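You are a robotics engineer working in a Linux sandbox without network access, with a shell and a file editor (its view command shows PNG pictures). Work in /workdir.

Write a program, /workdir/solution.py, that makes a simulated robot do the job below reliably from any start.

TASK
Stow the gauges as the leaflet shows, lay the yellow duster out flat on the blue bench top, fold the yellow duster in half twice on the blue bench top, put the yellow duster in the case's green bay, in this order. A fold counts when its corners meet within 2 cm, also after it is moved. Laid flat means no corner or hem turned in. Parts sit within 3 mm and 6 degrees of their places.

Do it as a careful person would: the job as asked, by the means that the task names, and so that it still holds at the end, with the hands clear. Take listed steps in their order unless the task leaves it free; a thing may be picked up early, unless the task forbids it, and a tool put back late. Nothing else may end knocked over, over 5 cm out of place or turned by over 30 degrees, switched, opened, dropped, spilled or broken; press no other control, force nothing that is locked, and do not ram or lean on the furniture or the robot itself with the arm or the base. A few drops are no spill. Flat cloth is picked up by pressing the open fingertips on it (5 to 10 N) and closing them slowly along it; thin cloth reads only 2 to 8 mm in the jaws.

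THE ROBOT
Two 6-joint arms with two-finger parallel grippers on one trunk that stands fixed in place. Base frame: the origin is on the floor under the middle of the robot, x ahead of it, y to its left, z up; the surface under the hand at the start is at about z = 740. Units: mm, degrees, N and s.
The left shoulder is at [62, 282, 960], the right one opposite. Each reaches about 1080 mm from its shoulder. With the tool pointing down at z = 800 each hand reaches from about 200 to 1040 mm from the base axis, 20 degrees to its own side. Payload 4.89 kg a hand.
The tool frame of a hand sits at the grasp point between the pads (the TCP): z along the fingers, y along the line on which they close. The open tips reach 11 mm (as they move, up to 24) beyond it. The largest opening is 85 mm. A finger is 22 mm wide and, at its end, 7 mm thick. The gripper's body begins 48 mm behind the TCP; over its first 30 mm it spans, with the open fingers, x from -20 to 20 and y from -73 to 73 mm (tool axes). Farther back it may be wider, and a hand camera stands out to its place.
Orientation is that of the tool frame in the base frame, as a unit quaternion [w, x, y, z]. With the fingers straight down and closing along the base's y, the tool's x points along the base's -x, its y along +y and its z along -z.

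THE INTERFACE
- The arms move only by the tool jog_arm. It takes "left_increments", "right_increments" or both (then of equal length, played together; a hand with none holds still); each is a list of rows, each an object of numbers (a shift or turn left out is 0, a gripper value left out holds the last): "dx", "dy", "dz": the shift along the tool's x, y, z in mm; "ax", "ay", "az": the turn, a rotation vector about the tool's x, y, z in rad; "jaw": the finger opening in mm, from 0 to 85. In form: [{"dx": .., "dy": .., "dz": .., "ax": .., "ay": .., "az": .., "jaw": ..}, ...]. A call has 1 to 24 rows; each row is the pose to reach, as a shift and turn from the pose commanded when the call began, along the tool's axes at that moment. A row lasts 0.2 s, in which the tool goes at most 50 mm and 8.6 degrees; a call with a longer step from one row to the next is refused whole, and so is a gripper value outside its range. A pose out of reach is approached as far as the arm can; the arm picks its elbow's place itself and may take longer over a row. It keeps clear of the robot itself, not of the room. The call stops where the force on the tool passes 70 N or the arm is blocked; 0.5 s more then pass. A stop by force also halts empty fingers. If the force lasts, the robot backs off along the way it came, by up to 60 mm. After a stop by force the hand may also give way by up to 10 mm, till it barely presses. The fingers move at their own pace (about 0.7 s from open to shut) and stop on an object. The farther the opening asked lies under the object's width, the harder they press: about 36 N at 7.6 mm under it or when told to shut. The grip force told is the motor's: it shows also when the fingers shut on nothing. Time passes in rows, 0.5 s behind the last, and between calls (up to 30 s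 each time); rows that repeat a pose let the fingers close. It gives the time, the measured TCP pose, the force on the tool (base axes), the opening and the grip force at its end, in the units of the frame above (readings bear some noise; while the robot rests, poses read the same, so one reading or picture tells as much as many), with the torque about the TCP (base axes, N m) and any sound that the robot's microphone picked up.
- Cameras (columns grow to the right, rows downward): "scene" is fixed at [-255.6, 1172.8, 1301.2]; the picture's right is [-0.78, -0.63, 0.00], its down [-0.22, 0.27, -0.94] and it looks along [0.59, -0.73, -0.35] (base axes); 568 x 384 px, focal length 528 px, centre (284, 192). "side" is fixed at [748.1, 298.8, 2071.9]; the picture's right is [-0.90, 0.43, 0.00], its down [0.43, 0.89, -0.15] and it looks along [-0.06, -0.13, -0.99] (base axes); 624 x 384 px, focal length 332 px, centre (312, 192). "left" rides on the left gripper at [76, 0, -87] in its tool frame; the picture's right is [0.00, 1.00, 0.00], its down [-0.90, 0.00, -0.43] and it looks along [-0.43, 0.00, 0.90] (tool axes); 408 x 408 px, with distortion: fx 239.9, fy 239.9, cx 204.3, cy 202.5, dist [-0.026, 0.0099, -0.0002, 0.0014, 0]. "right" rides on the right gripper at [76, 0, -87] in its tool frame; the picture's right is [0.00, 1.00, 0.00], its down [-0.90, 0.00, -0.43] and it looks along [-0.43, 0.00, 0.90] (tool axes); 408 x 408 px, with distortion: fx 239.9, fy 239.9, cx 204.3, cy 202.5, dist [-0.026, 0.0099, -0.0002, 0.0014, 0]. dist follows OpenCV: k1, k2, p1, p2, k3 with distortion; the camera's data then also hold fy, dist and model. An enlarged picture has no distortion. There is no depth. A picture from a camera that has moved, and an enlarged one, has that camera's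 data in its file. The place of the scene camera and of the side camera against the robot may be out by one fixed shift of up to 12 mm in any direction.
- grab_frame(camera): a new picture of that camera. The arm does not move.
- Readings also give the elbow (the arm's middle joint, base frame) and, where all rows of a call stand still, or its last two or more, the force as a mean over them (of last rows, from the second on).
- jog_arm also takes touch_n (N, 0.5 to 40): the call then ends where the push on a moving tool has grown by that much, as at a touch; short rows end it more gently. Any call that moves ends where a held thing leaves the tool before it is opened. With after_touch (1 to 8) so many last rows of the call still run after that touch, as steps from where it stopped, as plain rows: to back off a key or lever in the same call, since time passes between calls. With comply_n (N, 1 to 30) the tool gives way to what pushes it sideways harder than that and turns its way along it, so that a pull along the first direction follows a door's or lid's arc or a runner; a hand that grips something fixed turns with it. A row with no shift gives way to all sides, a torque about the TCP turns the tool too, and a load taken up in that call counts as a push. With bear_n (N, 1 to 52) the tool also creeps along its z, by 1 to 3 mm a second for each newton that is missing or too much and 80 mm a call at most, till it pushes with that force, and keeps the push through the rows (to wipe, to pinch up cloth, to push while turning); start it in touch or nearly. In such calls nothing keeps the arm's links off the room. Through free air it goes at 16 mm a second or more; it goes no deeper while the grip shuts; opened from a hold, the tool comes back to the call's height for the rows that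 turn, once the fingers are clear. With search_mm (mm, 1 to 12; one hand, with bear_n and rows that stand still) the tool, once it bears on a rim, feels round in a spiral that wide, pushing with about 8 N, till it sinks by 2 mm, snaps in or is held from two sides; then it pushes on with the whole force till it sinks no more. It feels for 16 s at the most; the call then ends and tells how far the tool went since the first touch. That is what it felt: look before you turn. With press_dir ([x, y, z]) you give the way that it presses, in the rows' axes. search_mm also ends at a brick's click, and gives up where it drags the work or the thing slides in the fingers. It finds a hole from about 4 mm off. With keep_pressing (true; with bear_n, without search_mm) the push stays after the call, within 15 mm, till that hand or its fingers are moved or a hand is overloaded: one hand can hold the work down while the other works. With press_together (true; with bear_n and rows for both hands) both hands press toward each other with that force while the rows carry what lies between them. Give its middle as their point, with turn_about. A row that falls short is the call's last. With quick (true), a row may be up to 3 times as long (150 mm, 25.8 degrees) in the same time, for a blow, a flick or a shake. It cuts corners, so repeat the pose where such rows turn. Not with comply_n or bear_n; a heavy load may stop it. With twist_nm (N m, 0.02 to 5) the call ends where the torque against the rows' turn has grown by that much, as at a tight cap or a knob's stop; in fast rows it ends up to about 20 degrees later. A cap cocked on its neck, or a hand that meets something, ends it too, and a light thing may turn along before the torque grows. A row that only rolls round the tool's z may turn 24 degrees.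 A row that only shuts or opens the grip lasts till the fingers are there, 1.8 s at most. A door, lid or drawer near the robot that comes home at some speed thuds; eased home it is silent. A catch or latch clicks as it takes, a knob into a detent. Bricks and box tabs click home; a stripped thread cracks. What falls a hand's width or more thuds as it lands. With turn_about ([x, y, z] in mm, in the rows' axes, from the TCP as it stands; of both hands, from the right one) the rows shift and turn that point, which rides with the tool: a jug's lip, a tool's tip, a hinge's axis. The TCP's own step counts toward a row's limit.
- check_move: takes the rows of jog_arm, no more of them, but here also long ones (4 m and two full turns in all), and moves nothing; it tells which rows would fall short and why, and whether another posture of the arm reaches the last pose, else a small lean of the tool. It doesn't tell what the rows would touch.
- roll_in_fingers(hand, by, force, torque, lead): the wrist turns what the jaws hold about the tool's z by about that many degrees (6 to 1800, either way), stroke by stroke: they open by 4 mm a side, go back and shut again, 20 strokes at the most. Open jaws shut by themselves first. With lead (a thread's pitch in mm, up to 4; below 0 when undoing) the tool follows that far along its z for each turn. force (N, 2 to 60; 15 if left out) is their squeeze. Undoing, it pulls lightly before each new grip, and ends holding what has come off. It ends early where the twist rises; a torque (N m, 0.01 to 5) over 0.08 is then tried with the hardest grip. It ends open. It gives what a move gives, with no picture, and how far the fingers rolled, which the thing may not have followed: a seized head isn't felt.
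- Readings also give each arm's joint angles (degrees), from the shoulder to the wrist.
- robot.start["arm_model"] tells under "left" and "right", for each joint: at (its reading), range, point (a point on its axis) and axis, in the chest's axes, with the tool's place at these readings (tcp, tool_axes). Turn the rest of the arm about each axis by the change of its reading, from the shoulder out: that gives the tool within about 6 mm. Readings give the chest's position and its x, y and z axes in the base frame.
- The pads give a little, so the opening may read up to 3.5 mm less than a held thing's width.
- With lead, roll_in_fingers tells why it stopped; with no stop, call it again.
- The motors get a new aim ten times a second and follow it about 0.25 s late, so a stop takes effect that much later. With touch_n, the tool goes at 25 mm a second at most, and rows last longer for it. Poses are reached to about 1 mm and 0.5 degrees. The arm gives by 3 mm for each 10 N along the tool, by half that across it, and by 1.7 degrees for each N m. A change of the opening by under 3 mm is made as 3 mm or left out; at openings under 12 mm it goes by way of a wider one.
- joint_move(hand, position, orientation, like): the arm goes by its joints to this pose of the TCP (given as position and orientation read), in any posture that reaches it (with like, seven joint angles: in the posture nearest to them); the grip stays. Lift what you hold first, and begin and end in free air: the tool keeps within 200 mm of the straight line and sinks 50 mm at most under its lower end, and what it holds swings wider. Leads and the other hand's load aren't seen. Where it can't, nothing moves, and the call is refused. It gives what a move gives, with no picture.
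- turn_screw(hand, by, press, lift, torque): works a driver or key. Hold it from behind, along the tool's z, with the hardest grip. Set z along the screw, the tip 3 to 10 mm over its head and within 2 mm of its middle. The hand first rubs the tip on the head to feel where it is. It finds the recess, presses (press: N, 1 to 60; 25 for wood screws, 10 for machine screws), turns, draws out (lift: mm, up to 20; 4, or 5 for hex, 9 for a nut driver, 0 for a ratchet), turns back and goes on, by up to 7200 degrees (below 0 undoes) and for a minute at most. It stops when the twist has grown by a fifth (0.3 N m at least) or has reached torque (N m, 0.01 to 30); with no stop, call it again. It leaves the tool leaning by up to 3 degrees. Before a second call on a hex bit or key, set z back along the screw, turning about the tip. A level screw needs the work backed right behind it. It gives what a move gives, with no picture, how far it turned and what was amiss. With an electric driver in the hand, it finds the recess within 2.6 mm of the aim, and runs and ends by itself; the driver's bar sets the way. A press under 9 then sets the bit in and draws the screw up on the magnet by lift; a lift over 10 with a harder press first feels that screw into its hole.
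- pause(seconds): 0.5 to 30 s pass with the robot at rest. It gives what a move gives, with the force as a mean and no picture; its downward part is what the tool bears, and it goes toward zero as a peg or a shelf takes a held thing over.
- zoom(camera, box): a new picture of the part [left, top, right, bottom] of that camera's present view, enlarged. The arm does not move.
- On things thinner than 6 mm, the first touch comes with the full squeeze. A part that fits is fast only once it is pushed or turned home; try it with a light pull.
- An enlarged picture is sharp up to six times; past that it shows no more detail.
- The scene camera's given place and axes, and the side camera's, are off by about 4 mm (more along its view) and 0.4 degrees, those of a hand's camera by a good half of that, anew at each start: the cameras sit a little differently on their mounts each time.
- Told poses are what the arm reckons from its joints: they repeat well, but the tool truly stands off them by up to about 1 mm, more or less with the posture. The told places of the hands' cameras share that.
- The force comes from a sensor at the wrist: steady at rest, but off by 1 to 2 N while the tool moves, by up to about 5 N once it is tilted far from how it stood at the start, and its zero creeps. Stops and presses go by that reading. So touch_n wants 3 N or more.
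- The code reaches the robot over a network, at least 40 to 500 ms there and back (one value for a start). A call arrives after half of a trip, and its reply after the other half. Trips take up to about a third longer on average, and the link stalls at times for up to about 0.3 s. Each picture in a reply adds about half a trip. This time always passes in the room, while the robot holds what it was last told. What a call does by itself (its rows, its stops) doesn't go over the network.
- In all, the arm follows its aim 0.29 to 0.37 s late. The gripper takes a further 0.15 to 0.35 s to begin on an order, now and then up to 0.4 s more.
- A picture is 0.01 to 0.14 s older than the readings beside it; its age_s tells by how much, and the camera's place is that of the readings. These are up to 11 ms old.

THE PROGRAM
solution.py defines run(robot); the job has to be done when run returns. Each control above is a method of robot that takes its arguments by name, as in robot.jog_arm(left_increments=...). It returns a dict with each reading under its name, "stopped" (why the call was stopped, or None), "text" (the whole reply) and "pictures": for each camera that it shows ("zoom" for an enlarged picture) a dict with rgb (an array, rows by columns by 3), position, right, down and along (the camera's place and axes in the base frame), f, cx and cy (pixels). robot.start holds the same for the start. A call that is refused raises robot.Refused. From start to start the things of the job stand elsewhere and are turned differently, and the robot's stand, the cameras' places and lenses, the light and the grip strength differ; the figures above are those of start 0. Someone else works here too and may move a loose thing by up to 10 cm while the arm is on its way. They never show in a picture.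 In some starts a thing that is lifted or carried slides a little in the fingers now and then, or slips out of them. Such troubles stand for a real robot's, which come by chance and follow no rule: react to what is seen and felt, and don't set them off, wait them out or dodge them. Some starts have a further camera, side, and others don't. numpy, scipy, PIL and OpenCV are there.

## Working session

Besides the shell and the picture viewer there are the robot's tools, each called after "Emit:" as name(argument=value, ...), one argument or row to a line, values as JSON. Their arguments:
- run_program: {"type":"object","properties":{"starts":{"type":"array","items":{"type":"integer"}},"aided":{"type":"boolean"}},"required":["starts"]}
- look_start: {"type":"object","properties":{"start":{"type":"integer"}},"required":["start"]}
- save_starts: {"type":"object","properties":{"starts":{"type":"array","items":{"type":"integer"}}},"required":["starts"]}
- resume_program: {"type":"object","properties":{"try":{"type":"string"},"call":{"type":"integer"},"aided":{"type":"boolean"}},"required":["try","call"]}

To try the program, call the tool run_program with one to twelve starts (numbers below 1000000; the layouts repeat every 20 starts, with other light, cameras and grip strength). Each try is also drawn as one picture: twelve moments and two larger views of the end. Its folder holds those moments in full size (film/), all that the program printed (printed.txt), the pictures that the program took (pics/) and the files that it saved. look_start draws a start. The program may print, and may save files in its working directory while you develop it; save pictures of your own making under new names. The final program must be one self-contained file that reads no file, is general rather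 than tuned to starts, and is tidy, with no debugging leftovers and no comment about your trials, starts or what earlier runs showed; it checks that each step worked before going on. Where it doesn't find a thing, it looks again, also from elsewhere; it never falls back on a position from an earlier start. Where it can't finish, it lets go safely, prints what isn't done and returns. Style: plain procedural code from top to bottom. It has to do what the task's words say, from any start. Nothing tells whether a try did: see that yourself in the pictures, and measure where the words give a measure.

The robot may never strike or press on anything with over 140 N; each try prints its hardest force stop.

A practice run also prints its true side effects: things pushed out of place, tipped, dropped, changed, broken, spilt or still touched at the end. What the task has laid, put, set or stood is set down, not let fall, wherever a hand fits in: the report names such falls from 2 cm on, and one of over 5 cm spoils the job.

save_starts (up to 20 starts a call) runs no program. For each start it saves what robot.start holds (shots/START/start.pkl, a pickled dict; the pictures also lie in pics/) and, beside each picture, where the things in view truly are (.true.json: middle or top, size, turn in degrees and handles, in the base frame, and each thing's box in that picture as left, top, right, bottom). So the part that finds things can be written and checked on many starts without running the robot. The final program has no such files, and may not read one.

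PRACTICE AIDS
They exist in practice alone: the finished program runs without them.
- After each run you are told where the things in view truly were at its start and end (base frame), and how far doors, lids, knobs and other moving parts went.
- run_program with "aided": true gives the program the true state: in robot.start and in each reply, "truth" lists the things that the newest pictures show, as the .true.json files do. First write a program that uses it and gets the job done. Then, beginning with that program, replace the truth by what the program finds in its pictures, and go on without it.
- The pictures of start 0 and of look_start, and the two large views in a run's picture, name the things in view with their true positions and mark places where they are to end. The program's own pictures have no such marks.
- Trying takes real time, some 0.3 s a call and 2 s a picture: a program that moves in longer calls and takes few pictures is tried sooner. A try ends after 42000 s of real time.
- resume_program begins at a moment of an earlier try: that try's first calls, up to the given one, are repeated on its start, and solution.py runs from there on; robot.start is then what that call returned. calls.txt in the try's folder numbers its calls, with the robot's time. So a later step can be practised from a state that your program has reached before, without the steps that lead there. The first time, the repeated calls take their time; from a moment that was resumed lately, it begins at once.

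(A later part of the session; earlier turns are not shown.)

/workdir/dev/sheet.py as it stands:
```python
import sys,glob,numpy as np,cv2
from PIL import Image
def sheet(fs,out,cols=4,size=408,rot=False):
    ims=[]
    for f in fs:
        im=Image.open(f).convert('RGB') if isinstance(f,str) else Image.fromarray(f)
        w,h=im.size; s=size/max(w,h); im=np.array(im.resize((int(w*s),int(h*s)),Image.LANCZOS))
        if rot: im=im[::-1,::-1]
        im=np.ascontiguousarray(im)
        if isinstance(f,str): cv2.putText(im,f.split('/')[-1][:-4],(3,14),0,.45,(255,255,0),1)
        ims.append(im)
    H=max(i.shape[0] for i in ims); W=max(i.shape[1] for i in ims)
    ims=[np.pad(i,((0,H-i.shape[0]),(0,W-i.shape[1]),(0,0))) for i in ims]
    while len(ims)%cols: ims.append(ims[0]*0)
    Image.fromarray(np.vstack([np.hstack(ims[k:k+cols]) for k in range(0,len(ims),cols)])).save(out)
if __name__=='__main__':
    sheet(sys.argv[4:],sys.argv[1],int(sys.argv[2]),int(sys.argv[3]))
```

View /workdir/v/a.png

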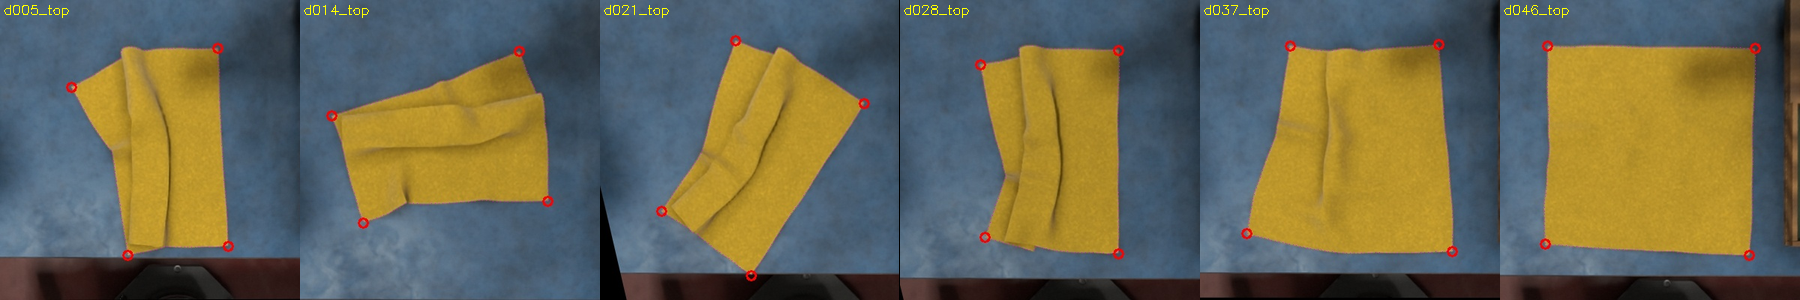

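```bash
cd /workdir && ls && wc -l src/* && cat dev/build.sh dev/cb.sh dev/last.sh && cat src/10_base.py
```

```text
dev
pics
runs
shots
solution.py
src
start0
v
  215 src/10_base.py
  110 src/20_fit.py
  102 src/30_things.py
  245 src/40_survey.py
   67 src/45_room.py
  343 src/50_gauges.py
  106 src/60_outline.py
  173 src/70_spread.py
  196 src/80_fold.py
   29 src/90_main.py
 1586 total
#!/bin/bash
cd /workdir; cat src/*.py "$@" > solution.py; python3 -c "import ast;ast.parse(open('solution.py').read())" && wc -l solution.py
#!/bin/bash
cd /workdir; dev/build.sh dev/dbg.py dev/res.py dev/c1.py
#!/bin/bash
cd /workdir; d=$(ls -d runs/* | tail -1); echo $d; cut -c1-${W:-230} $d/log.txt; rm -f v/a.png; ls $d/d*.jpg >/dev/null 2>&1 && python3 dev/sheet.py v/a.png ${1:-5} ${2:-340} $d/d*.jpg; date
"""Stows the gauges in their case, spreads and folds the duster, and lays it in the case's bay."""
from types import SimpleNamespace

import cv2
import numpy as np
from scipy import ndimage
from scipy.optimize import least_squares
from scipy.spatial.transform import Rotation

BENCH = 740.0
HANDS = ("left", "right")
ARM_BASE = {"left": np.array([60.0, 420.0]), "right": np.array([60.0, -420.0])}
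CAMERA_AT = np.array([76.0, 0.0, -87.0])
CAMERA_AXES = np.array([[0.0, 1.0, 0.0], [-0.9035, 0.0, -0.4286], [-0.4286, 0.0, 0.9035]])
UP = np.array([0.0, 0.0, 1.0])


class Stuck(Exception):
    """A step of the job cannot be finished."""


# ---------------------------------------------------------------- geometry

def spin(axis, degrees):
    return Rotation.from_rotvec(np.radians(degrees) * np.asarray(axis, float)).as_matrix()


def downward(yaw=0.0, pitch=0.0, roll=0.0):
    """Tool axes with the fingers down; positive pitch swings the tips toward the camera's side."""
    return spin(UP, yaw) @ spin([0, 1, 0], pitch) @ spin([1, 0, 0], roll) @ np.diag([-1.0, 1.0, -1.0])


def heading(degrees):
    return np.array([np.cos(np.radians(degrees)), np.sin(np.radians(degrees))])


def bearing(vector):
    return float(np.degrees(np.arctan2(vector[1], vector[0])))


def wrap(degrees, period=360.0):
    return (degrees + period / 2) % period - period / 2


def at_height(xy, z):
    return np.array([xy[0], xy[1], z], float)


def length(vector):
    return float(np.linalg.norm(vector))


def unit(vector):
    return np.asarray(vector, float) / max(length(vector), 1e-9)


def angle_between(turn, other_turn):
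    return float(np.degrees(Rotation.from_matrix(turn.T @ other_turn).magnitude()))


def tip_reach(opening):
    """How far the fingertips stand beyond the TCP at this opening."""
    return np.sqrt(57.0 ** 2 - (opening / 2 - 6.0) ** 2) - 32.8


# ---------------------------------------------------------------- moving

def position(rig, hand):
    return np.array(rig.reading[hand + "_position"], float)


def axes(rig, hand):
    w, x, y, z = rig.reading[hand + "_orientation"]
    return Rotation.from_quat([x, y, z, w]).as_matrix()


def opening(rig, hand):
    return rig.reading[hand + "_grip_width"]


def gripping(rig, hand):
    return rig.reading[hand + "_grasp_force"] > 5.0


def jog(rig, poses, **options):
    """Plays up to 24 poses (place, axes, jaw or None) a hand; tells why the call stopped, if it did."""
    arguments = {}
    for hand, series in poses.items():
        origin, frame = position(rig, hand), axes(rig, hand)
        rows = []
        for place, turn, jaw in series:
            values = np.r_[frame.T @ (place - origin), Rotation.from_matrix(frame.T @ turn).as_rotvec()]
            row = dict(zip(("dx", "dy", "dz", "ax", "ay", "az"), map(float, values)))
            if jaw is not None:
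                row["jaw"] = float(np.clip(jaw, 0, 85))
            rows.append(row)
        arguments[hand + "_increments"] = rows
    rig.reading = rig.robot.jog_arm(**arguments, **options)
    return rig.reading["stopped"]


def follow(rig, routes, step=42.0, **options):
    """Leads the hands together through equally many waypoints (place, axes, jaw or None)."""
    poses = {hand: [] for hand in routes}
    last = {hand: (position(rig, hand), axes(rig, hand)) for hand in routes}
    for waypoints in zip(*routes.values()):
        legs = {hand: (place - last[hand][0], Rotation.from_matrix(last[hand][1].T @ turn).as_rotvec())
                for hand, (place, turn, _) in zip(routes, waypoints)}
        count = max(int(np.ceil(max(length(shift) / step, np.degrees(length(twist)) / 7.5, 1)))
                    for shift, twist in legs.values())
        for hand, (place, turn, jaw) in zip(routes, waypoints):
            shift, twist = legs[hand]
            for share in np.arange(1, count + 1) / count:
                poses[hand].append((last[hand][0] + share * shift,
                                    last[hand][1] @ Rotation.from_rotvec(share * twist).as_matrix(), jaw))
            last[hand] = (place, turn)
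    for first in range(0, len(next(iter(poses.values()))), 24):
        part = {hand: series[first:first + 24] for hand, series in poses.items()}
        if jog(rig, part, **options):
            return rig.reading["stopped"]
        if any(length(position(rig, hand) - series[-1][0]) > 14 or angle_between(axes(rig, hand), series[-1][1]) > 6
               for hand, series in part.items()):
            return "fell short"
    return None


def move(rig, hand, place, turn=None, jaw=None, step=42.0, **options):
    turn = axes(rig, hand) if turn is None else turn
    return follow(rig, {hand: [(np.asarray(place, float), turn, jaw)]}, step, **options)


def set_jaws(rig, hands, jaw):
    return jog(rig, {hand: [(position(rig, hand), axes(rig, hand), jaw)] for hand in hands})


def settle(rig, hand, place, turn):
    """Brings the hand to the pose as closely as it will go."""
    for _ in range(3):
        if length(position(rig, hand) - place) < 0.6 and angle_between(axes(rig, hand), turn) < 0.5:
            break
        jog(rig, {hand: [(place, turn, None)] * 2})


def other(hand):
    return HANDS[hand == "left"]


def stretch(hand, place, turn):
    """How far the arm has to reach for the pose, as a share of its length."""
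    wrist = place - 242.0 * turn[:, 2]
    outward = wrist[:2] - ARM_BASE[hand]
    radial = np.sqrt(max(length(outward) ** 2 - 133.0 ** 2, 0.0))
    lean = np.arctan2(-turn[:2, 2] @ unit(outward), -turn[2, 2])
    return float(np.hypot(radial - 100.0 * np.cos(lean), wrist[2] + 100.0 * np.sin(lean) - 960.0) / 817.0)


def in_reach(hand, place, turn):
    """The place, drawn back toward the robot as far as the arm needs."""
    place = np.array(place, float)
    while stretch(hand, place, turn) > 0.97 and place[0] > 300.0:
        place[0] -= 8.0
    return place


def lift(rig, hands, z):
    """Takes those of the hands that are lower up to z."""
    routes = {}
    for hand in hands:
        here, turn = position(rig, hand), axes(rig, hand)
        if here[2] < z - 8:
            routes[hand] = [(in_reach(hand, at_height(here, top), turn), turn, None) for top in (min(here[2] + 45.0, z), z)]
    if routes:
        follow(rig, routes)


# ---------------------------------------------------------------- pictures

def corrected(picture, fix):
    """The picture with its camera shifted and turned by fix, given in the camera's own axes."""
    frame = np.array([picture["right"], picture["down"], picture["along"]], float).T
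    right, down, along = (frame @ Rotation.from_rotvec(np.radians(fix[3:])).as_matrix()).T
    return dict(picture, position=np.asarray(picture["position"]) + frame @ fix[:3],
                right=right, down=down, along=along)


def project(picture, points):
    rays = np.asarray(points, float) - picture["position"]
    depth = np.maximum(rays @ picture["along"], 1.0)
    x, y = rays @ picture["right"] / depth, rays @ picture["down"] / depth
    if picture.get("dist") is not None:
        k1, k2, p1, p2, k3 = picture["dist"]
        r2 = np.minimum(x * x + y * y, 3.0)
        scale = 1 + k1 * r2 + k2 * r2 ** 2 + k3 * r2 ** 3
        x, y = (x * scale + 2 * p1 * x * y + p2 * (r2 + 2 * x * x),
                y * scale + p1 * (r2 + 2 * y * y) + 2 * p2 * x * y)
    return np.stack([picture["cx"] + picture["f"] * x, picture["cy"] + picture.get("fy", picture["f"]) * y], -1) - 0.5


def take_frame(rig, hand):
    picture = corrected(rig.robot.grab_frame(camera=hand)["pictures"][hand], rig.camera_fix[hand])
    return dict(picture, shut=opening(rig, hand) < 70)


def take_closeup(rig, hand, point, radius):
    """An enlarged picture of what lies within radius of the point."""
    lens = rig.lenses[hand]
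    size = lens["rgb"].shape[0]
    x, y, depth = CAMERA_AXES @ (axes(rig, hand).T @ (point - position(rig, hand)) - CAMERA_AT)
    half = int(np.clip(lens["f"] * radius / depth, size / 12, size / 2))
    u = int(np.clip(lens["cx"] + lens["f"] * x / depth, half, size - half))
    v = int(np.clip(lens["cy"] + lens["f"] * y / depth, half, size - half))
    reply = rig.robot.zoom(camera=hand, box=[u - half, v - half, u + half, v + half])
    return corrected(reply["pictures"]["zoom"], rig.camera_fix[hand])
```

```bash
cd /workdir && cat src/20_fit.py src/30_things.py
```

```text
# ---------------------------------------------------------------- fitting edge models
# An outline is an array of rows [x, y, z, tangent x, y, z] in the frame of its thing.

def arc(radius, z, centre=(0.0, 0.0), middle=0.0, half=180.0, spacing=2.0):
    count = max(int(np.radians(2 * half) * radius / spacing), 3)
    angles = np.radians(middle + half * (2 * (np.arange(count) + 0.5) / count - 1))
    cos, sin = np.cos(angles), np.sin(angles)
    return np.stack([centre[0] + radius * cos, centre[1] + radius * sin, z + 0 * cos, -sin, cos, 0 * cos], 1)


def line(start, end, spacing=2.0):
    start, end = np.array(start, float), np.array(end, float)
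    count = max(int(length(end - start) / spacing), 2)
    shares = (np.arange(count)[:, None] + 1) / (count + 1)
    return np.hstack([start + shares * (end - start), np.tile(unit(end - start), (count, 1))])


def flanks(radius, low, high, view):
    """The two straight sides of an upright cylinder as seen from the bearing view."""
    return np.vstack([line(at_height(radius * heading(view + side), low),
                           at_height(radius * heading(view + side), high), 3.0) for side in (-88, 88)])


def placed(outline, pose):
    """The outline in the base frame, for a pose (x, y, yaw) on the bench."""
    turn = spin(UP, pose[2])
    return np.hstack([outline[:, :3] @ turn.T + at_height(pose, BENCH), outline[:, 3:] @ turn.T])


def pixels_and_normals(picture, outline):
    pixels = project(picture, outline[:, :3])
    run = project(picture, outline[:, :3] + 0.1 * outline[:, 3:]) - pixels
    return pixels, np.stack([-run[:, 1], run[:, 0]], 1) / np.maximum(np.hypot(*run.T), 1e-9)[:, None]


def pixels_per_mm(picture, point):
    return picture["f"] / ((point - picture["position"]) @ picture["along"])


def gradients(picture, blur):
    tone = cv2.GaussianBlur(np.log(picture["rgb"].astype(np.float32) + 25.0), (0, 0), blur)
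    return cv2.Scharr(tone, cv2.CV_32F, 1, 0) / 32, cv2.Scharr(tone, cv2.CV_32F, 0, 1) / 32


def edge_field(picture, blur=1.1):
    """For each pixel, the doubled direction of the edge there; its size goes to one on a clear edge."""
    gx, gy = gradients(picture, blur)
    xx, yy, xy = (gx * gx).sum(2), (gy * gy).sum(2), (gx * gy).sum(2)
    floor = max(6.0 * float(np.median(xx + yy)), (0.035 / blur) ** 2)
    return np.stack([xx - yy, 2 * xy], 2) / (xx + yy + floor)[..., None]


def match(picture, field, outline, shifts=np.zeros((1, 3))):
    """How well the outline lies on edges, from -1 to 1, for each of the shifts."""
    _, normals = pixels_and_normals(picture, outline)
    doubled = np.stack([normals[:, 0] ** 2 - normals[:, 1] ** 2, 2 * normals[:, 0] * normals[:, 1]], 1)
    pixels = project(picture, outline[None, :, :3] + shifts[:, None])
    found = cv2.remap(field, pixels.astype(np.float32), None, cv2.INTER_LINEAR)
    return (found * doubled).sum(2).mean(1)


def search(picture, field, outline_of, centre, span, spacing, yaws):
    """The best (score, pose) on a grid round the centre; outline_of(pose) gives the outline."""
    steps = np.arange(-span, span + 1e-6, spacing)
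    shifts = np.stack(np.meshgrid(steps, steps, 0.0), -1).reshape(-1, 3)
    best = (-1.0, None)
    for yaw in yaws:
        scores = match(picture, field, outline_of(np.r_[centre[:2], yaw]), shifts)
        if scores.max() > best[0]:
            best = (float(scores.max()), np.r_[centre[:2] + shifts[scores.argmax(), :2], yaw])
    return best


def nearest_edges(picture, slopes, outline, reach):
    """For each point of the outline: the edge pixel across it within reach, the normal, and a weight."""
    pixels, normals = pixels_and_normals(picture, outline)
    offsets = np.linspace(-reach, reach, 21)
    probes = (pixels[:, None] + offsets[None, :, None] * normals[:, None]).astype(np.float32)
    gx, gy = (cv2.remap(slope, probes, None, cv2.INTER_CUBIC) for slope in slopes)
    strength = np.linalg.norm(gx * normals[:, None, :1] + gy * normals[:, None, 1:], axis=2)
    inner = strength[:, 1:-1]
    peaks = inner * (inner > strength[:, :-2]) * (inner >= strength[:, 2:])
    rows, best = np.arange(len(pixels)), (peaks * np.exp(-(offsets[1:-1] / reach) ** 2)).argmax(1)
    before, top, after = (strength[rows, best + k] for k in (0, 1, 2))
    between = np.clip(0.5 * (before - after) / np.minimum(before - 2 * top + after, -1e-6), -0.5, 0.5)
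    across = offsets[best + 1] + between * (offsets[1] - offsets[0])
    return pixels + across[:, None] * normals, normals, np.clip((peaks[rows, best] - 0.01) / 0.05, 0, 1)


def refine(pictures, views_of, values, reaches=(4.0, 2.5, 1.5), stiffness=0.02):
    """Adjusts values till the (picture, outline) pairs of views_of(values) lie on their edges.

    Gives the values and the share of the outline that then lies within a pixel of an edge."""
    values = start = np.array(values, float)
    slopes = [gradients(picture, 0.8) for picture in pictures]
    for reach in reaches:
        targets = [nearest_edges(picture, slope, outline, reach)
                   for (picture, outline), slope in zip(views_of(values), slopes)]

        def misses(trial):
            return np.concatenate([((project(picture, outline[:, :3]) - edges) * normals).sum(1)
                                   for (picture, outline), (edges, normals, _) in zip(views_of(trial), targets)])

        weights = np.concatenate([weight for _, _, weight in targets])
        values = values + least_squares(
            lambda change: np.r_[misses(values + change) * weights, stiffness * (values + change - start)],
            np.zeros(len(values)), loss="cauchy", f_scale=reach / 4, max_nfev=15).x
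    return values, float(np.mean((np.abs(misses(values)) < 1.0) * (weights > 0.1)))


# ---------------------------------------------------------------- the things of the job
# The case's frame: origin on the bench under its middle, x toward the pockets, y to the left.

DECK = 22.0
CASE_HALF = np.array([170.0, 100.0])
BAY_MIDDLE = np.array([-71.5, 0.0])
BAY_HALF = 91.0
BAY_FLOOR = 10.0
LEAFLET_HALF = 210.0
LEAFLET_DEPTH = 195.0
LEAFLET_HEIGHT = 265.0
LEAFLET_LEAN = 0.5


def gauge(shape, radius, height, grip, tips, seats, foot):
    """grip: width in the jaws; tips: their height on it; foot: height of its underside when stowed."""
    return SimpleNamespace(shape=shape, radius=radius, height=height, grip=grip, tips=tips, seats=seats, foot=foot)


GAUGES = {
    "small plug": gauge("plug", 8.8, 44.0, 15.0, 25.0, [(147.0, 62.0)], 10.0),
    "middle plug": gauge("plug", 11.8, 44.0, 15.0, 25.0, [(147.0, 0.0)], 10.0),
    "large plug": gauge("plug", 14.8, 44.0, 15.0, 25.0, [(147.0, -62.0)], 10.0),
    "cylinder square": gauge("cylinder", 9.8, 46.0, 19.6, 22.0, [(101.0, -78.0)], 10.0),
    "vee block": gauge("vee", 22.8, 30.0, 28.0, 15.0, [(101.0, -34.0), (101.0, 34.0)], 10.0),
    "small ring": gauge("ring", 17.0, 16.0, 34.0, 3.5, [(52.0, 64.0)], DECK),
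    "middle ring": gauge("ring", 20.0, 16.0, 40.0, 3.5, [(52.0, 4.0)], DECK),
    "large ring": gauge("ring", 23.0, 16.0, 46.0, 3.5, [(52.0, -62.0)], DECK),
}
LEAFLET_STEPS = (("plug",), ("cylinder", "vee"), ("ring",))


def gauge_outline(name, view):
    """The edges of a standing gauge that show from the bearing view, in its own frame."""
    kind = GAUGES[name]
    radius = kind.radius
    if kind.shape == "ring":
        return np.vstack([arc(radius, 15.3), arc(radius - 7.45, 16.0), arc(radius - 10.0, 15.0, spacing=3.0),
                          arc(radius, 0.3, middle=view, half=55.0)])
    if kind.shape == "plug":
        return np.vstack([arc(6.0, 44.0), arc(7.5, 42.0, middle=view + 180, half=85.0, spacing=1.2),
                          flanks(7.5, 27.0, 42.0, view),
                          arc(radius, 21.2, middle=view, half=120.0 if radius > 10 else 95.0, spacing=1.2)])
    if kind.shape == "cylinder":
        return np.vstack([arc(radius, 45.0, middle=view + 180, half=88.0, spacing=1.0),
                          arc(9.4, 45.7, middle=view, half=80.0), flanks(radius, 4.0, 44.0, view),
                          arc(radius, 0.6, middle=view, half=70.0)])
    edges = []
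    for side in (1, -1):
        edges += [line((-18, 14 * side, 30), (18, 14 * side, 30)),
                  line((-18, 11.45 * side, 30), (18, 11.45 * side, 30), 3.0),
                  line((-18, 0.5 * side, 17.4), (18, 0.5 * side, 17.4), 4.0)]
        edges += [line((18 * end, 0.5 * side, 17.4), (18 * end, 11.45 * side, 30), 1.5) for end in (1, -1)]
    return np.vstack(edges)


def standing_outline(picture, name, pose, foot=0.0):
    view = bearing(picture["position"][:2] - pose[:2]) - pose[2]
    return placed(gauge_outline(name, view) + [0, 0, foot, 0, 0, 0], pose)


def case_outline(filled=()):
    """The deck's edges and those of its seats that are still empty."""
    edges = [line((170, -98, DECK), (170, 98, DECK), 3.0), line((20, -90, DECK), (20, 90, DECK), 4.0)]
    edges += [line((22, side, DECK), (168, side, DECK), 3.0) for side in (-100, 100)]
    for kind in GAUGES.values():
        for seat in kind.seats:
            if seat in filled:
                continue
            if kind.shape == "vee":
                corners = [(seat[0] + 14.4 * a, seat[1] + 18.4 * b, DECK) for a, b in ((1, 1), (1, -1), (-1, -1), (-1, 1))]
                edges += [line(corners[k - 1], corners[k]) for k in range(4)]
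            elif kind.shape == "ring":
                edges.append(arc(kind.radius - 10.2, 33.5, seat, spacing=3.0))
            else:
                edges.append(arc(kind.radius + 0.2, DECK, seat))
    return np.vstack(edges)


def on_case(rig, point):
    """A point of the case's frame in the base frame, seen from above."""
    return rig.case[:2] + spin(UP, rig.case[2])[:2, :2] @ np.asarray(point, float)


def case_corners(rig, margin=0.0):
    return np.array([on_case(rig, (CASE_HALF + margin) * signs) for signs in ((1, 1), (1, -1), (-1, -1), (-1, 1))])


def leaflet_corners(rig, margin):
    """The corners of the leaflet's stand and of its upper edge; its pose is the middle of its lower edge."""
    top = LEAFLET_LEAN * LEAFLET_HEIGHT
    section = ((-margin / 2, 0.0), (LEAFLET_DEPTH + margin, 0.0), (top - margin, LEAFLET_HEIGHT + margin))
    corners = np.array([(x, side * (LEAFLET_HALF + margin), z) for x, z in section for side in (-1, 1)])
    return corners @ spin(UP, rig.leaflet[2]).T + at_height(rig.leaflet, BENCH)


def leaflet_gaps(rig, points):
    """How far each of the points is from the leaflet."""
    x, y, z = np.moveaxis((points - at_height(rig.leaflet, BENCH)) @ spin(UP, rig.leaflet[2]), -1, 0)
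    return np.max([0.9 * (LEAFLET_LEAN * z - x), x - LEAFLET_DEPTH, np.abs(y) - LEAFLET_HALF, z - LEAFLET_HEIGHT], axis=0)
```

```bash
cd /workdir && cat src/40_survey.py src/45_room.py
```

```text
# ---------------------------------------------------------------- views from above

def make_grid(low, high, cell):
    """A raster over the bench; its rows run along x, its columns along y."""
    xs, ys = (np.arange(a, b, cell) for a, b in zip(low, high))
    return SimpleNamespace(low=np.array(low, float), cell=cell, xy=np.stack(np.meshgrid(xs, ys, indexing="ij"), -1))


def cell_of(grid, xy):
    return (np.asarray(xy, float) - grid.low) / grid.cell


def read_grid(grid, values, xy):
    cells = np.round(cell_of(grid, xy)).astype(int)
    return values[np.clip(cells[..., 0], 0, values.shape[0] - 1), np.clip(cells[..., 1], 0, values.shape[1] - 1)]


def polygon_mask(grid, corners):
    mask = np.zeros(grid.xy.shape[:2], np.uint8)
    cv2.fillConvexPoly(mask, cv2.convexHull(np.round(cell_of(grid, corners)[:, ::-1]).astype(np.int32)), 1)
    return mask > 0


def distance_to(grid, mask):
    return np.minimum(cv2.distanceTransform((~mask).astype(np.uint8), cv2.DIST_L2, 5), 1e4) * grid.cell


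def largest(mask):
    labels, count = ndimage.label(mask)
    return labels == 1 + np.bincount(labels[mask] - 1).argmax() if count else mask


def near_edge(grid, mask):
    """The mask's point nearest to the robot in each of its columns."""
    return grid.xy[mask.argmax(0), np.arange(mask.shape[1])][mask.any(0)]


def fit_rectangle(points):
    """Middle, sides and the bearing of the first side of the smallest rectangle round the points."""
    middle, sides, angle = cv2.minAreaRect(points.astype(np.float32))
    return np.array(middle), np.array(sides), angle


def from_above(picture, grid, z):
    """The picture laid on the plane at height z, and where that is not hidden by the hand."""
    points = np.dstack([grid.xy, np.full(grid.xy.shape[:2], z)])
    pixels = project(picture, points).astype(np.float32)
    rays = points - picture["position"]
    depth = np.maximum(rays @ picture["along"], 1.0)
    x, y = rays @ picture["right"] / depth, rays @ picture["down"] / depth
    free = y < -0.08 if picture.get("shut") else (y < 0.11) | ((np.abs(x) < 0.28) & (y < 0.6))
    seen = free & (pixels.min(2) > 1) & (pixels.max(2) < picture["rgb"].shape[0] - 2) & (np.hypot(x, y) < 1.3)
    return cv2.remap(picture["rgb"], pixels, None, cv2.INTER_LINEAR), seen


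def silhouette(picture, grid, z, corners):
    """Where a solid with these corners shows in the picture laid on the plane at height z."""
    eye = picture["position"]
    scale = (eye[2] - z) / np.maximum(eye[2] - corners[:, 2:], 10.0)
    return polygon_mask(grid, eye[:2] + (corners[:, :2] - eye[:2]) * scale)


def tints(image):
    """How much bluer than red, and how much greener than red, each pixel is."""
    red, green, blue = np.moveaxis(np.log(cv2.GaussianBlur(image, (0, 0), 0.7).astype(np.float32) + 12.0), 2, 0)
    return blue - red, green - red


def is_yellow(image):
    blueness, greenness = tints(image)
    return (greenness - blueness > 0.55) & (greenness > -0.3) & (blueness < -0.5)


def is_green(image):
    blueness, greenness = tints(image)
    return (greenness > 0.2) & (greenness - blueness > 0.05)


def is_wooden(image):
    return (tints(image)[0] < -0.2) & ~is_yellow(image)


def is_blue(image):
    blueness, greenness = tints(image)
    bluish = (blueness > 0.1) & (blueness - greenness > 0.02) & (greenness > 0.03)
    if not bluish.any():
        return bluish
    return bluish & (blueness > 0.33 * np.median(blueness[bluish])) \
        & (image[..., 2] > 0.3 * np.median(image[..., 2][bluish]))


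def vote(views, test):
    """For each cell, the share of the views from above that show it with this colour."""
    return sum(test(image * seen[..., None]) & seen for image, seen in views) / np.maximum(sum(seen for _, seen in views), 1)


# ---------------------------------------------------------------- finding things

def map_bench(rig, views):
    """Notes where the bench top is, and where the duster and other things cover it; tells whether it shows."""
    grid = rig.grid
    blue, yellow = vote(views, is_blue), vote(views, is_yellow)
    bare = ndimage.binary_opening(blue > 0.4, iterations=10)
    bay = ndimage.binary_opening(vote(views, is_green) > 0.5, iterations=10)
    bare &= largest(bare | (distance_to(grid, bay) < 60))
    if bare.sum() * grid.cell ** 2 < 2e5:
        return False
    rig.front = float(np.percentile(near_edge(grid, bare)[:, 0], 35.0))
    rig.bench = polygon_mask(grid, grid.xy[bare & ~ndimage.binary_erosion(bare)]) & (grid.xy[..., 0] >= rig.front)
    rig.open_bench = distance_to(grid, ~rig.bench) > 6
    rig.duster_area = largest(ndimage.binary_opening((yellow > 0.4) & rig.bench, iterations=3))
    rig.covered = rig.bench & (blue < 0.2) & (yellow == 0) & np.any([seen for _, seen in views], axis=0)
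    return True


def spot_case(rig, views):
    """The case's rough pose (x, y, yaw), from its green bay and the wood round it, or None."""
    grid = rig.grid
    bay = largest(ndimage.binary_opening((vote(views, is_green) > 0.5) & rig.bench, iterations=6))
    if bay.sum() * grid.cell ** 2 < 15000:
        return None
    wood = vote(views, is_wooden) * rig.bench
    middle, _, angle = fit_rectangle(grid.xy[bay])
    probes = np.stack(np.meshgrid(np.arange(110.0, 220.0, 10.0), np.arange(-80.0, 81.0, 10.0)), -1).reshape(-1, 2)
    yaw = max((angle + 90.0 * k for k in range(4)),
              key=lambda turn: read_grid(grid, wood, middle + probes @ spin(UP, turn)[:2, :2].T).mean())
    return np.r_[middle - BAY_MIDDLE[0] * heading(yaw), wrap(yaw)]


def spot_leaflet(rig):
    """The leaflet's pose (x, y, yaw), from the bench that it covers, or None."""
    grid = rig.grid
    covered = ndimage.binary_closing(rig.covered & ~polygon_mask(grid, case_corners(rig, 8.0)), iterations=2)
    edge = near_edge(grid, largest(ndimage.binary_opening(covered, np.ones((16, 16)))))
    if len(edge) < 110:
        return None
    yaw = np.median([bearing(after - before) for before, after in zip(edge, edge[80:])]) - 90.0
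    depth = edge @ heading(yaw)
    across = edge[np.abs(depth - np.median(depth)) < 10] @ heading(yaw + 90.0)
    middle = (across.min() + across.max()) / 2
    return np.r_[(np.median(depth) - 4.0) * heading(yaw) + middle * heading(yaw + 90.0), yaw]


def new_spot(xy, red, slant=0.0):
    """A loose thing; misses counts the looks at it that showed no gauge."""
    return SimpleNamespace(xy=np.array(xy[:2]), red=red, name=None, yaw=0.0, misses=0, slant=slant)


def spot_gauges(rig, picture, grid):
    """Small things on the bench that are less blue than their surroundings."""
    z = BENCH + 25.0
    image, seen = from_above(picture, grid, z)
    eye = picture["position"]
    box = np.array([at_height(corner, top) for corner in case_corners(rig, 3.0) for top in (BENCH, BENCH + 31)])
    hidden = silhouette(picture, grid, z, box) | silhouette(picture, grid, z, leaflet_corners(rig, 8.0))
    beneath = eye[:2] + (grid.xy - eye[:2]) * (eye[2] - BENCH) / (eye[2] - z)
    duster = distance_to(grid, distance_to(grid, ndimage.binary_opening(is_yellow(image), iterations=3)) > 30) > 24
    usable = seen & ~hidden & ~duster & read_grid(rig.grid, rig.open_bench, beneath)
    if not usable.any():
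        return []
    blueness, greenness = tints(image)
    filled = np.where(usable, blueness, np.median(blueness[usable]))
    usual = cv2.medianBlur(np.clip(filled * 160, 0, 255).astype(np.uint8), int(45 / grid.cell) * 2 + 1) / 160.0
    odd = usable & (blueness < 0.55 * usual - 0.03)
    odd = ndimage.binary_fill_holes(ndimage.binary_closing(odd, iterations=int(round(3 / grid.cell))))
    labels, count = ndimage.label(ndimage.binary_opening(odd, iterations=int(round(3 / grid.cell))))
    border = distance_to(grid, ~seen) < 3 * grid.cell
    spots = []
    for label in range(1, count + 1):
        blob = labels == label
        area = blob.sum() * grid.cell ** 2
        if 110 < area < 4500 and np.ptp(grid.xy[blob], axis=0).max() < 95 and not (blob & border).any():
            red = blob & (greenness < -0.6)
            is_red = red.sum() * grid.cell ** 2 > 70
            middle = grid.xy[red if is_red else blob].mean(0)
            height = BENCH + (38.0 if is_red else 16.0 if area > 800 else 30.0)
            middle = eye[:2] + (middle - eye[:2]) * (eye[2] - height) / (eye[2] - z)
            spots.append(new_spot(middle, is_red, length(middle - eye[:2]) / (eye[2] - z)))
            spots[-1].misses = int(read_grid(rig.grid, rig.duster_area, middle))
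    return spots


def merge_spots(spots):
    """One spot for each thing: the one seen most nearly from above."""
    kept = []
    for spot in sorted(spots, key=lambda spot: spot.slant):
        twins = [known for known in kept if length(spot.xy - known.xy) < 27]
        if twins:
            twins[0].red |= spot.red
        else:
            kept.append(spot)
    return kept


def read_survey(rig, pictures):
    """Finds the bench, the case, the leaflet and the loose things in the pictures; tells whether it did."""
    if not map_bench(rig, [from_above(picture, rig.grid, BENCH) for picture in pictures]):
        return False
    case = spot_case(rig, [from_above(picture, rig.grid, BENCH + DECK) for picture in pictures])
    if case is None:
        return False
    rig.case = case
    leaflet = spot_leaflet(rig)
    if leaflet is None:
        return False
    rig.leaflet = leaflet
    grid = make_grid((280.0, -680.0), (1100.0, 680.0), 1.5)
    rig.loose = merge_spots([spot for picture in pictures for spot in spot_gauges(rig, picture, grid)])
    return True


def survey(rig, shift):
    """Looks the bench over with both hands' cameras; shift moves the points of view."""
    lift(rig, HANDS, 1060.0)
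    jaws = {hand: None if gripping(rig, hand) else 85.0 for hand in HANDS}
    rows = ((470.0, 10.0), (610.0, 5.0), (745.0, -3.0))
    pictures = []
    for (x, pitch), sides in [(row, (450, -130)) for row in rows] + [(row, (130, -430)) for row in rows[::-1]]:
        turn = downward(0.0, pitch)
        follow(rig, {hand: [(np.array([x - abs(shift) / 2, y + shift, 1160.0]) - turn @ CAMERA_AT, turn, jaws[hand])]
                     for hand, y in zip(HANDS, sides)})
        pictures += [take_frame(rig, hand) for hand in HANDS]
    return read_survey(rig, pictures)


def identify(picture, spot):
    """Fits the gauges' outlines round the spot; gives the name and pose of the one that fits, or None."""
    field = edge_field(picture, 1.3)
    best = (0.0, None, None)
    for name, kind in GAUGES.items():
        if (kind.shape == "plug") != spot.red:
            continue
        turns = kind.shape == "vee"
        _, pose = search(picture, field, lambda pose: standing_outline(picture, name, pose), spot.xy, 14.0,
                         1.0 if turns else 0.5, np.arange(0.0, 180.0, 4.0) if turns else [0.0])
        outline = gauge_outline(name, bearing(picture["position"][:2] - pose[:2]) - pose[2])
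        pose, _ = refine([picture], lambda x: [(picture, placed(outline, x * [1, 1, turns]))], pose, (3.0, 1.5))
        score = match(picture, field, placed(outline, pose))[0]
        if score > best[0]:
            best = (score, name, pose)
    note("identify", spot.xy, best)
    if best[0] <= 0.62: show("unknown", picture)  # DEBUG
    return best[1:] if best[0] > 0.62 else None


# ---------------------------------------------------------------- keeping clear

def hand_hull(jaw):
    """Points on the outside of the hand at this opening, in the tool's frame."""
    sections = ((0, 11, 0), (0, 11, 7), (25, 11, 11), (36, 14, 22), (50, 18, 36), (75, 20, 45))
    points = [(x * wide, side * (jaw / 2 + out), tip_reach(jaw) - back)
              for back, wide, out in sections for x in (-1, 0, 1) for side in (-1, 1)]
    return np.array(points + [(x, y, -95.0) for x in (-45, 100) for y in (-45, 45)] + [(-45, 0, -200.0)], float)


def room_round(rig, points, apart_from):
    """The least gap between the points and whatever stands as high as they are."""
    xy, height = points[:, :2], points[:, 2] - BENCH
    local = np.abs((xy - rig.case[:2]) @ spin(UP, rig.case[2])[:2, :2]) - CASE_HALF
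    gaps = [np.where(height < 34, np.hypot(*np.maximum(local, 0).T) + np.minimum(local.max(1), 0), 99.0),
            leaflet_gaps(rig, points)]
    for spot in rig.loose:
        if spot is not apart_from:
            radius, top = (GAUGES[spot.name].radius, GAUGES[spot.name].height) if spot.name else \
                (17.0 if spot.red else 24.0, 46.0)
            gaps.append(np.where(height < top + 4, np.hypot(*(xy - spot.xy).T) - radius, 99.0))
    return float(np.min(gaps))


def round_the_leaflet(rig, start, end, jaw):
    """Places to pass on the way between two poses, so that the hand and its load keep off the leaflet."""
    hull = np.vstack([hand_hull(jaw), [(x, y, 50.0) for x in (-20, 20) for y in (-20, 20)]])
    shares = np.linspace(0.0, 1.0, 21)[:, None, None]
    way = (1 - shares) * (start[0] + hull @ start[1].T) + shares * (end[0] + hull @ end[1].T)
    gaps = leaflet_gaps(rig, way).min(1)
    if gaps.min() > min(20.0, gaps[0], gaps[-1]) - 1.0:
        return []
    ahead = at_height(heading(rig.leaflet[2]), 0.0)
    return [place - max((place[:2] - rig.leaflet[:2]) @ ahead[:2] + 55.0, 0.0) * ahead for place in (start[0], end[0])]


def travel(rig, hand, place, turn, jaw=None, step=42.0):
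    """Goes to the pose by way of the higher of its height and the present one; tells what stopped it."""
    here, frame = position(rig, hand), axes(rig, hand)
    level = max(place[2], min(here[2], place[2] + 60.0))
    start, end = in_reach(hand, at_height(here, max(here[2], level)), frame), in_reach(hand, at_height(place, level), turn)
    passes = round_the_leaflet(rig, (start, frame), (end, turn), max(opening(rig, hand), jaw or 0.0))
    route = [(start, frame, None)] if start[2] > here[2] + 10 else []
    route += [(point, lie, jaw) for point, lie in zip(passes, (frame, turn))]
    route += [(end, turn, jaw)] if level > place[2] + 10 else []
    return follow(rig, {hand: route + [(place, turn, jaw)]}, step)


def insist(stopped):
    if stopped:
        raise Stuck("an arm did not get through: " + stopped)


def park(rig, hand):
    """Takes a hand up and back to its own side."""
    place = np.array([470.0, 1.1 * ARM_BASE[hand][1], 1040.0])
    if length(position(rig, hand) - place) > 15:
        lift(rig, [hand], 880.0)
        insist(travel(rig, hand, place, downward()))


def go_to(rig, hand, place, turn, jaw=None):
    """Like travel, with the other hand out of the way, for a way that has to be free."""
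    park(rig, other(hand))
    insist(travel(rig, hand, place, turn, jaw))
```

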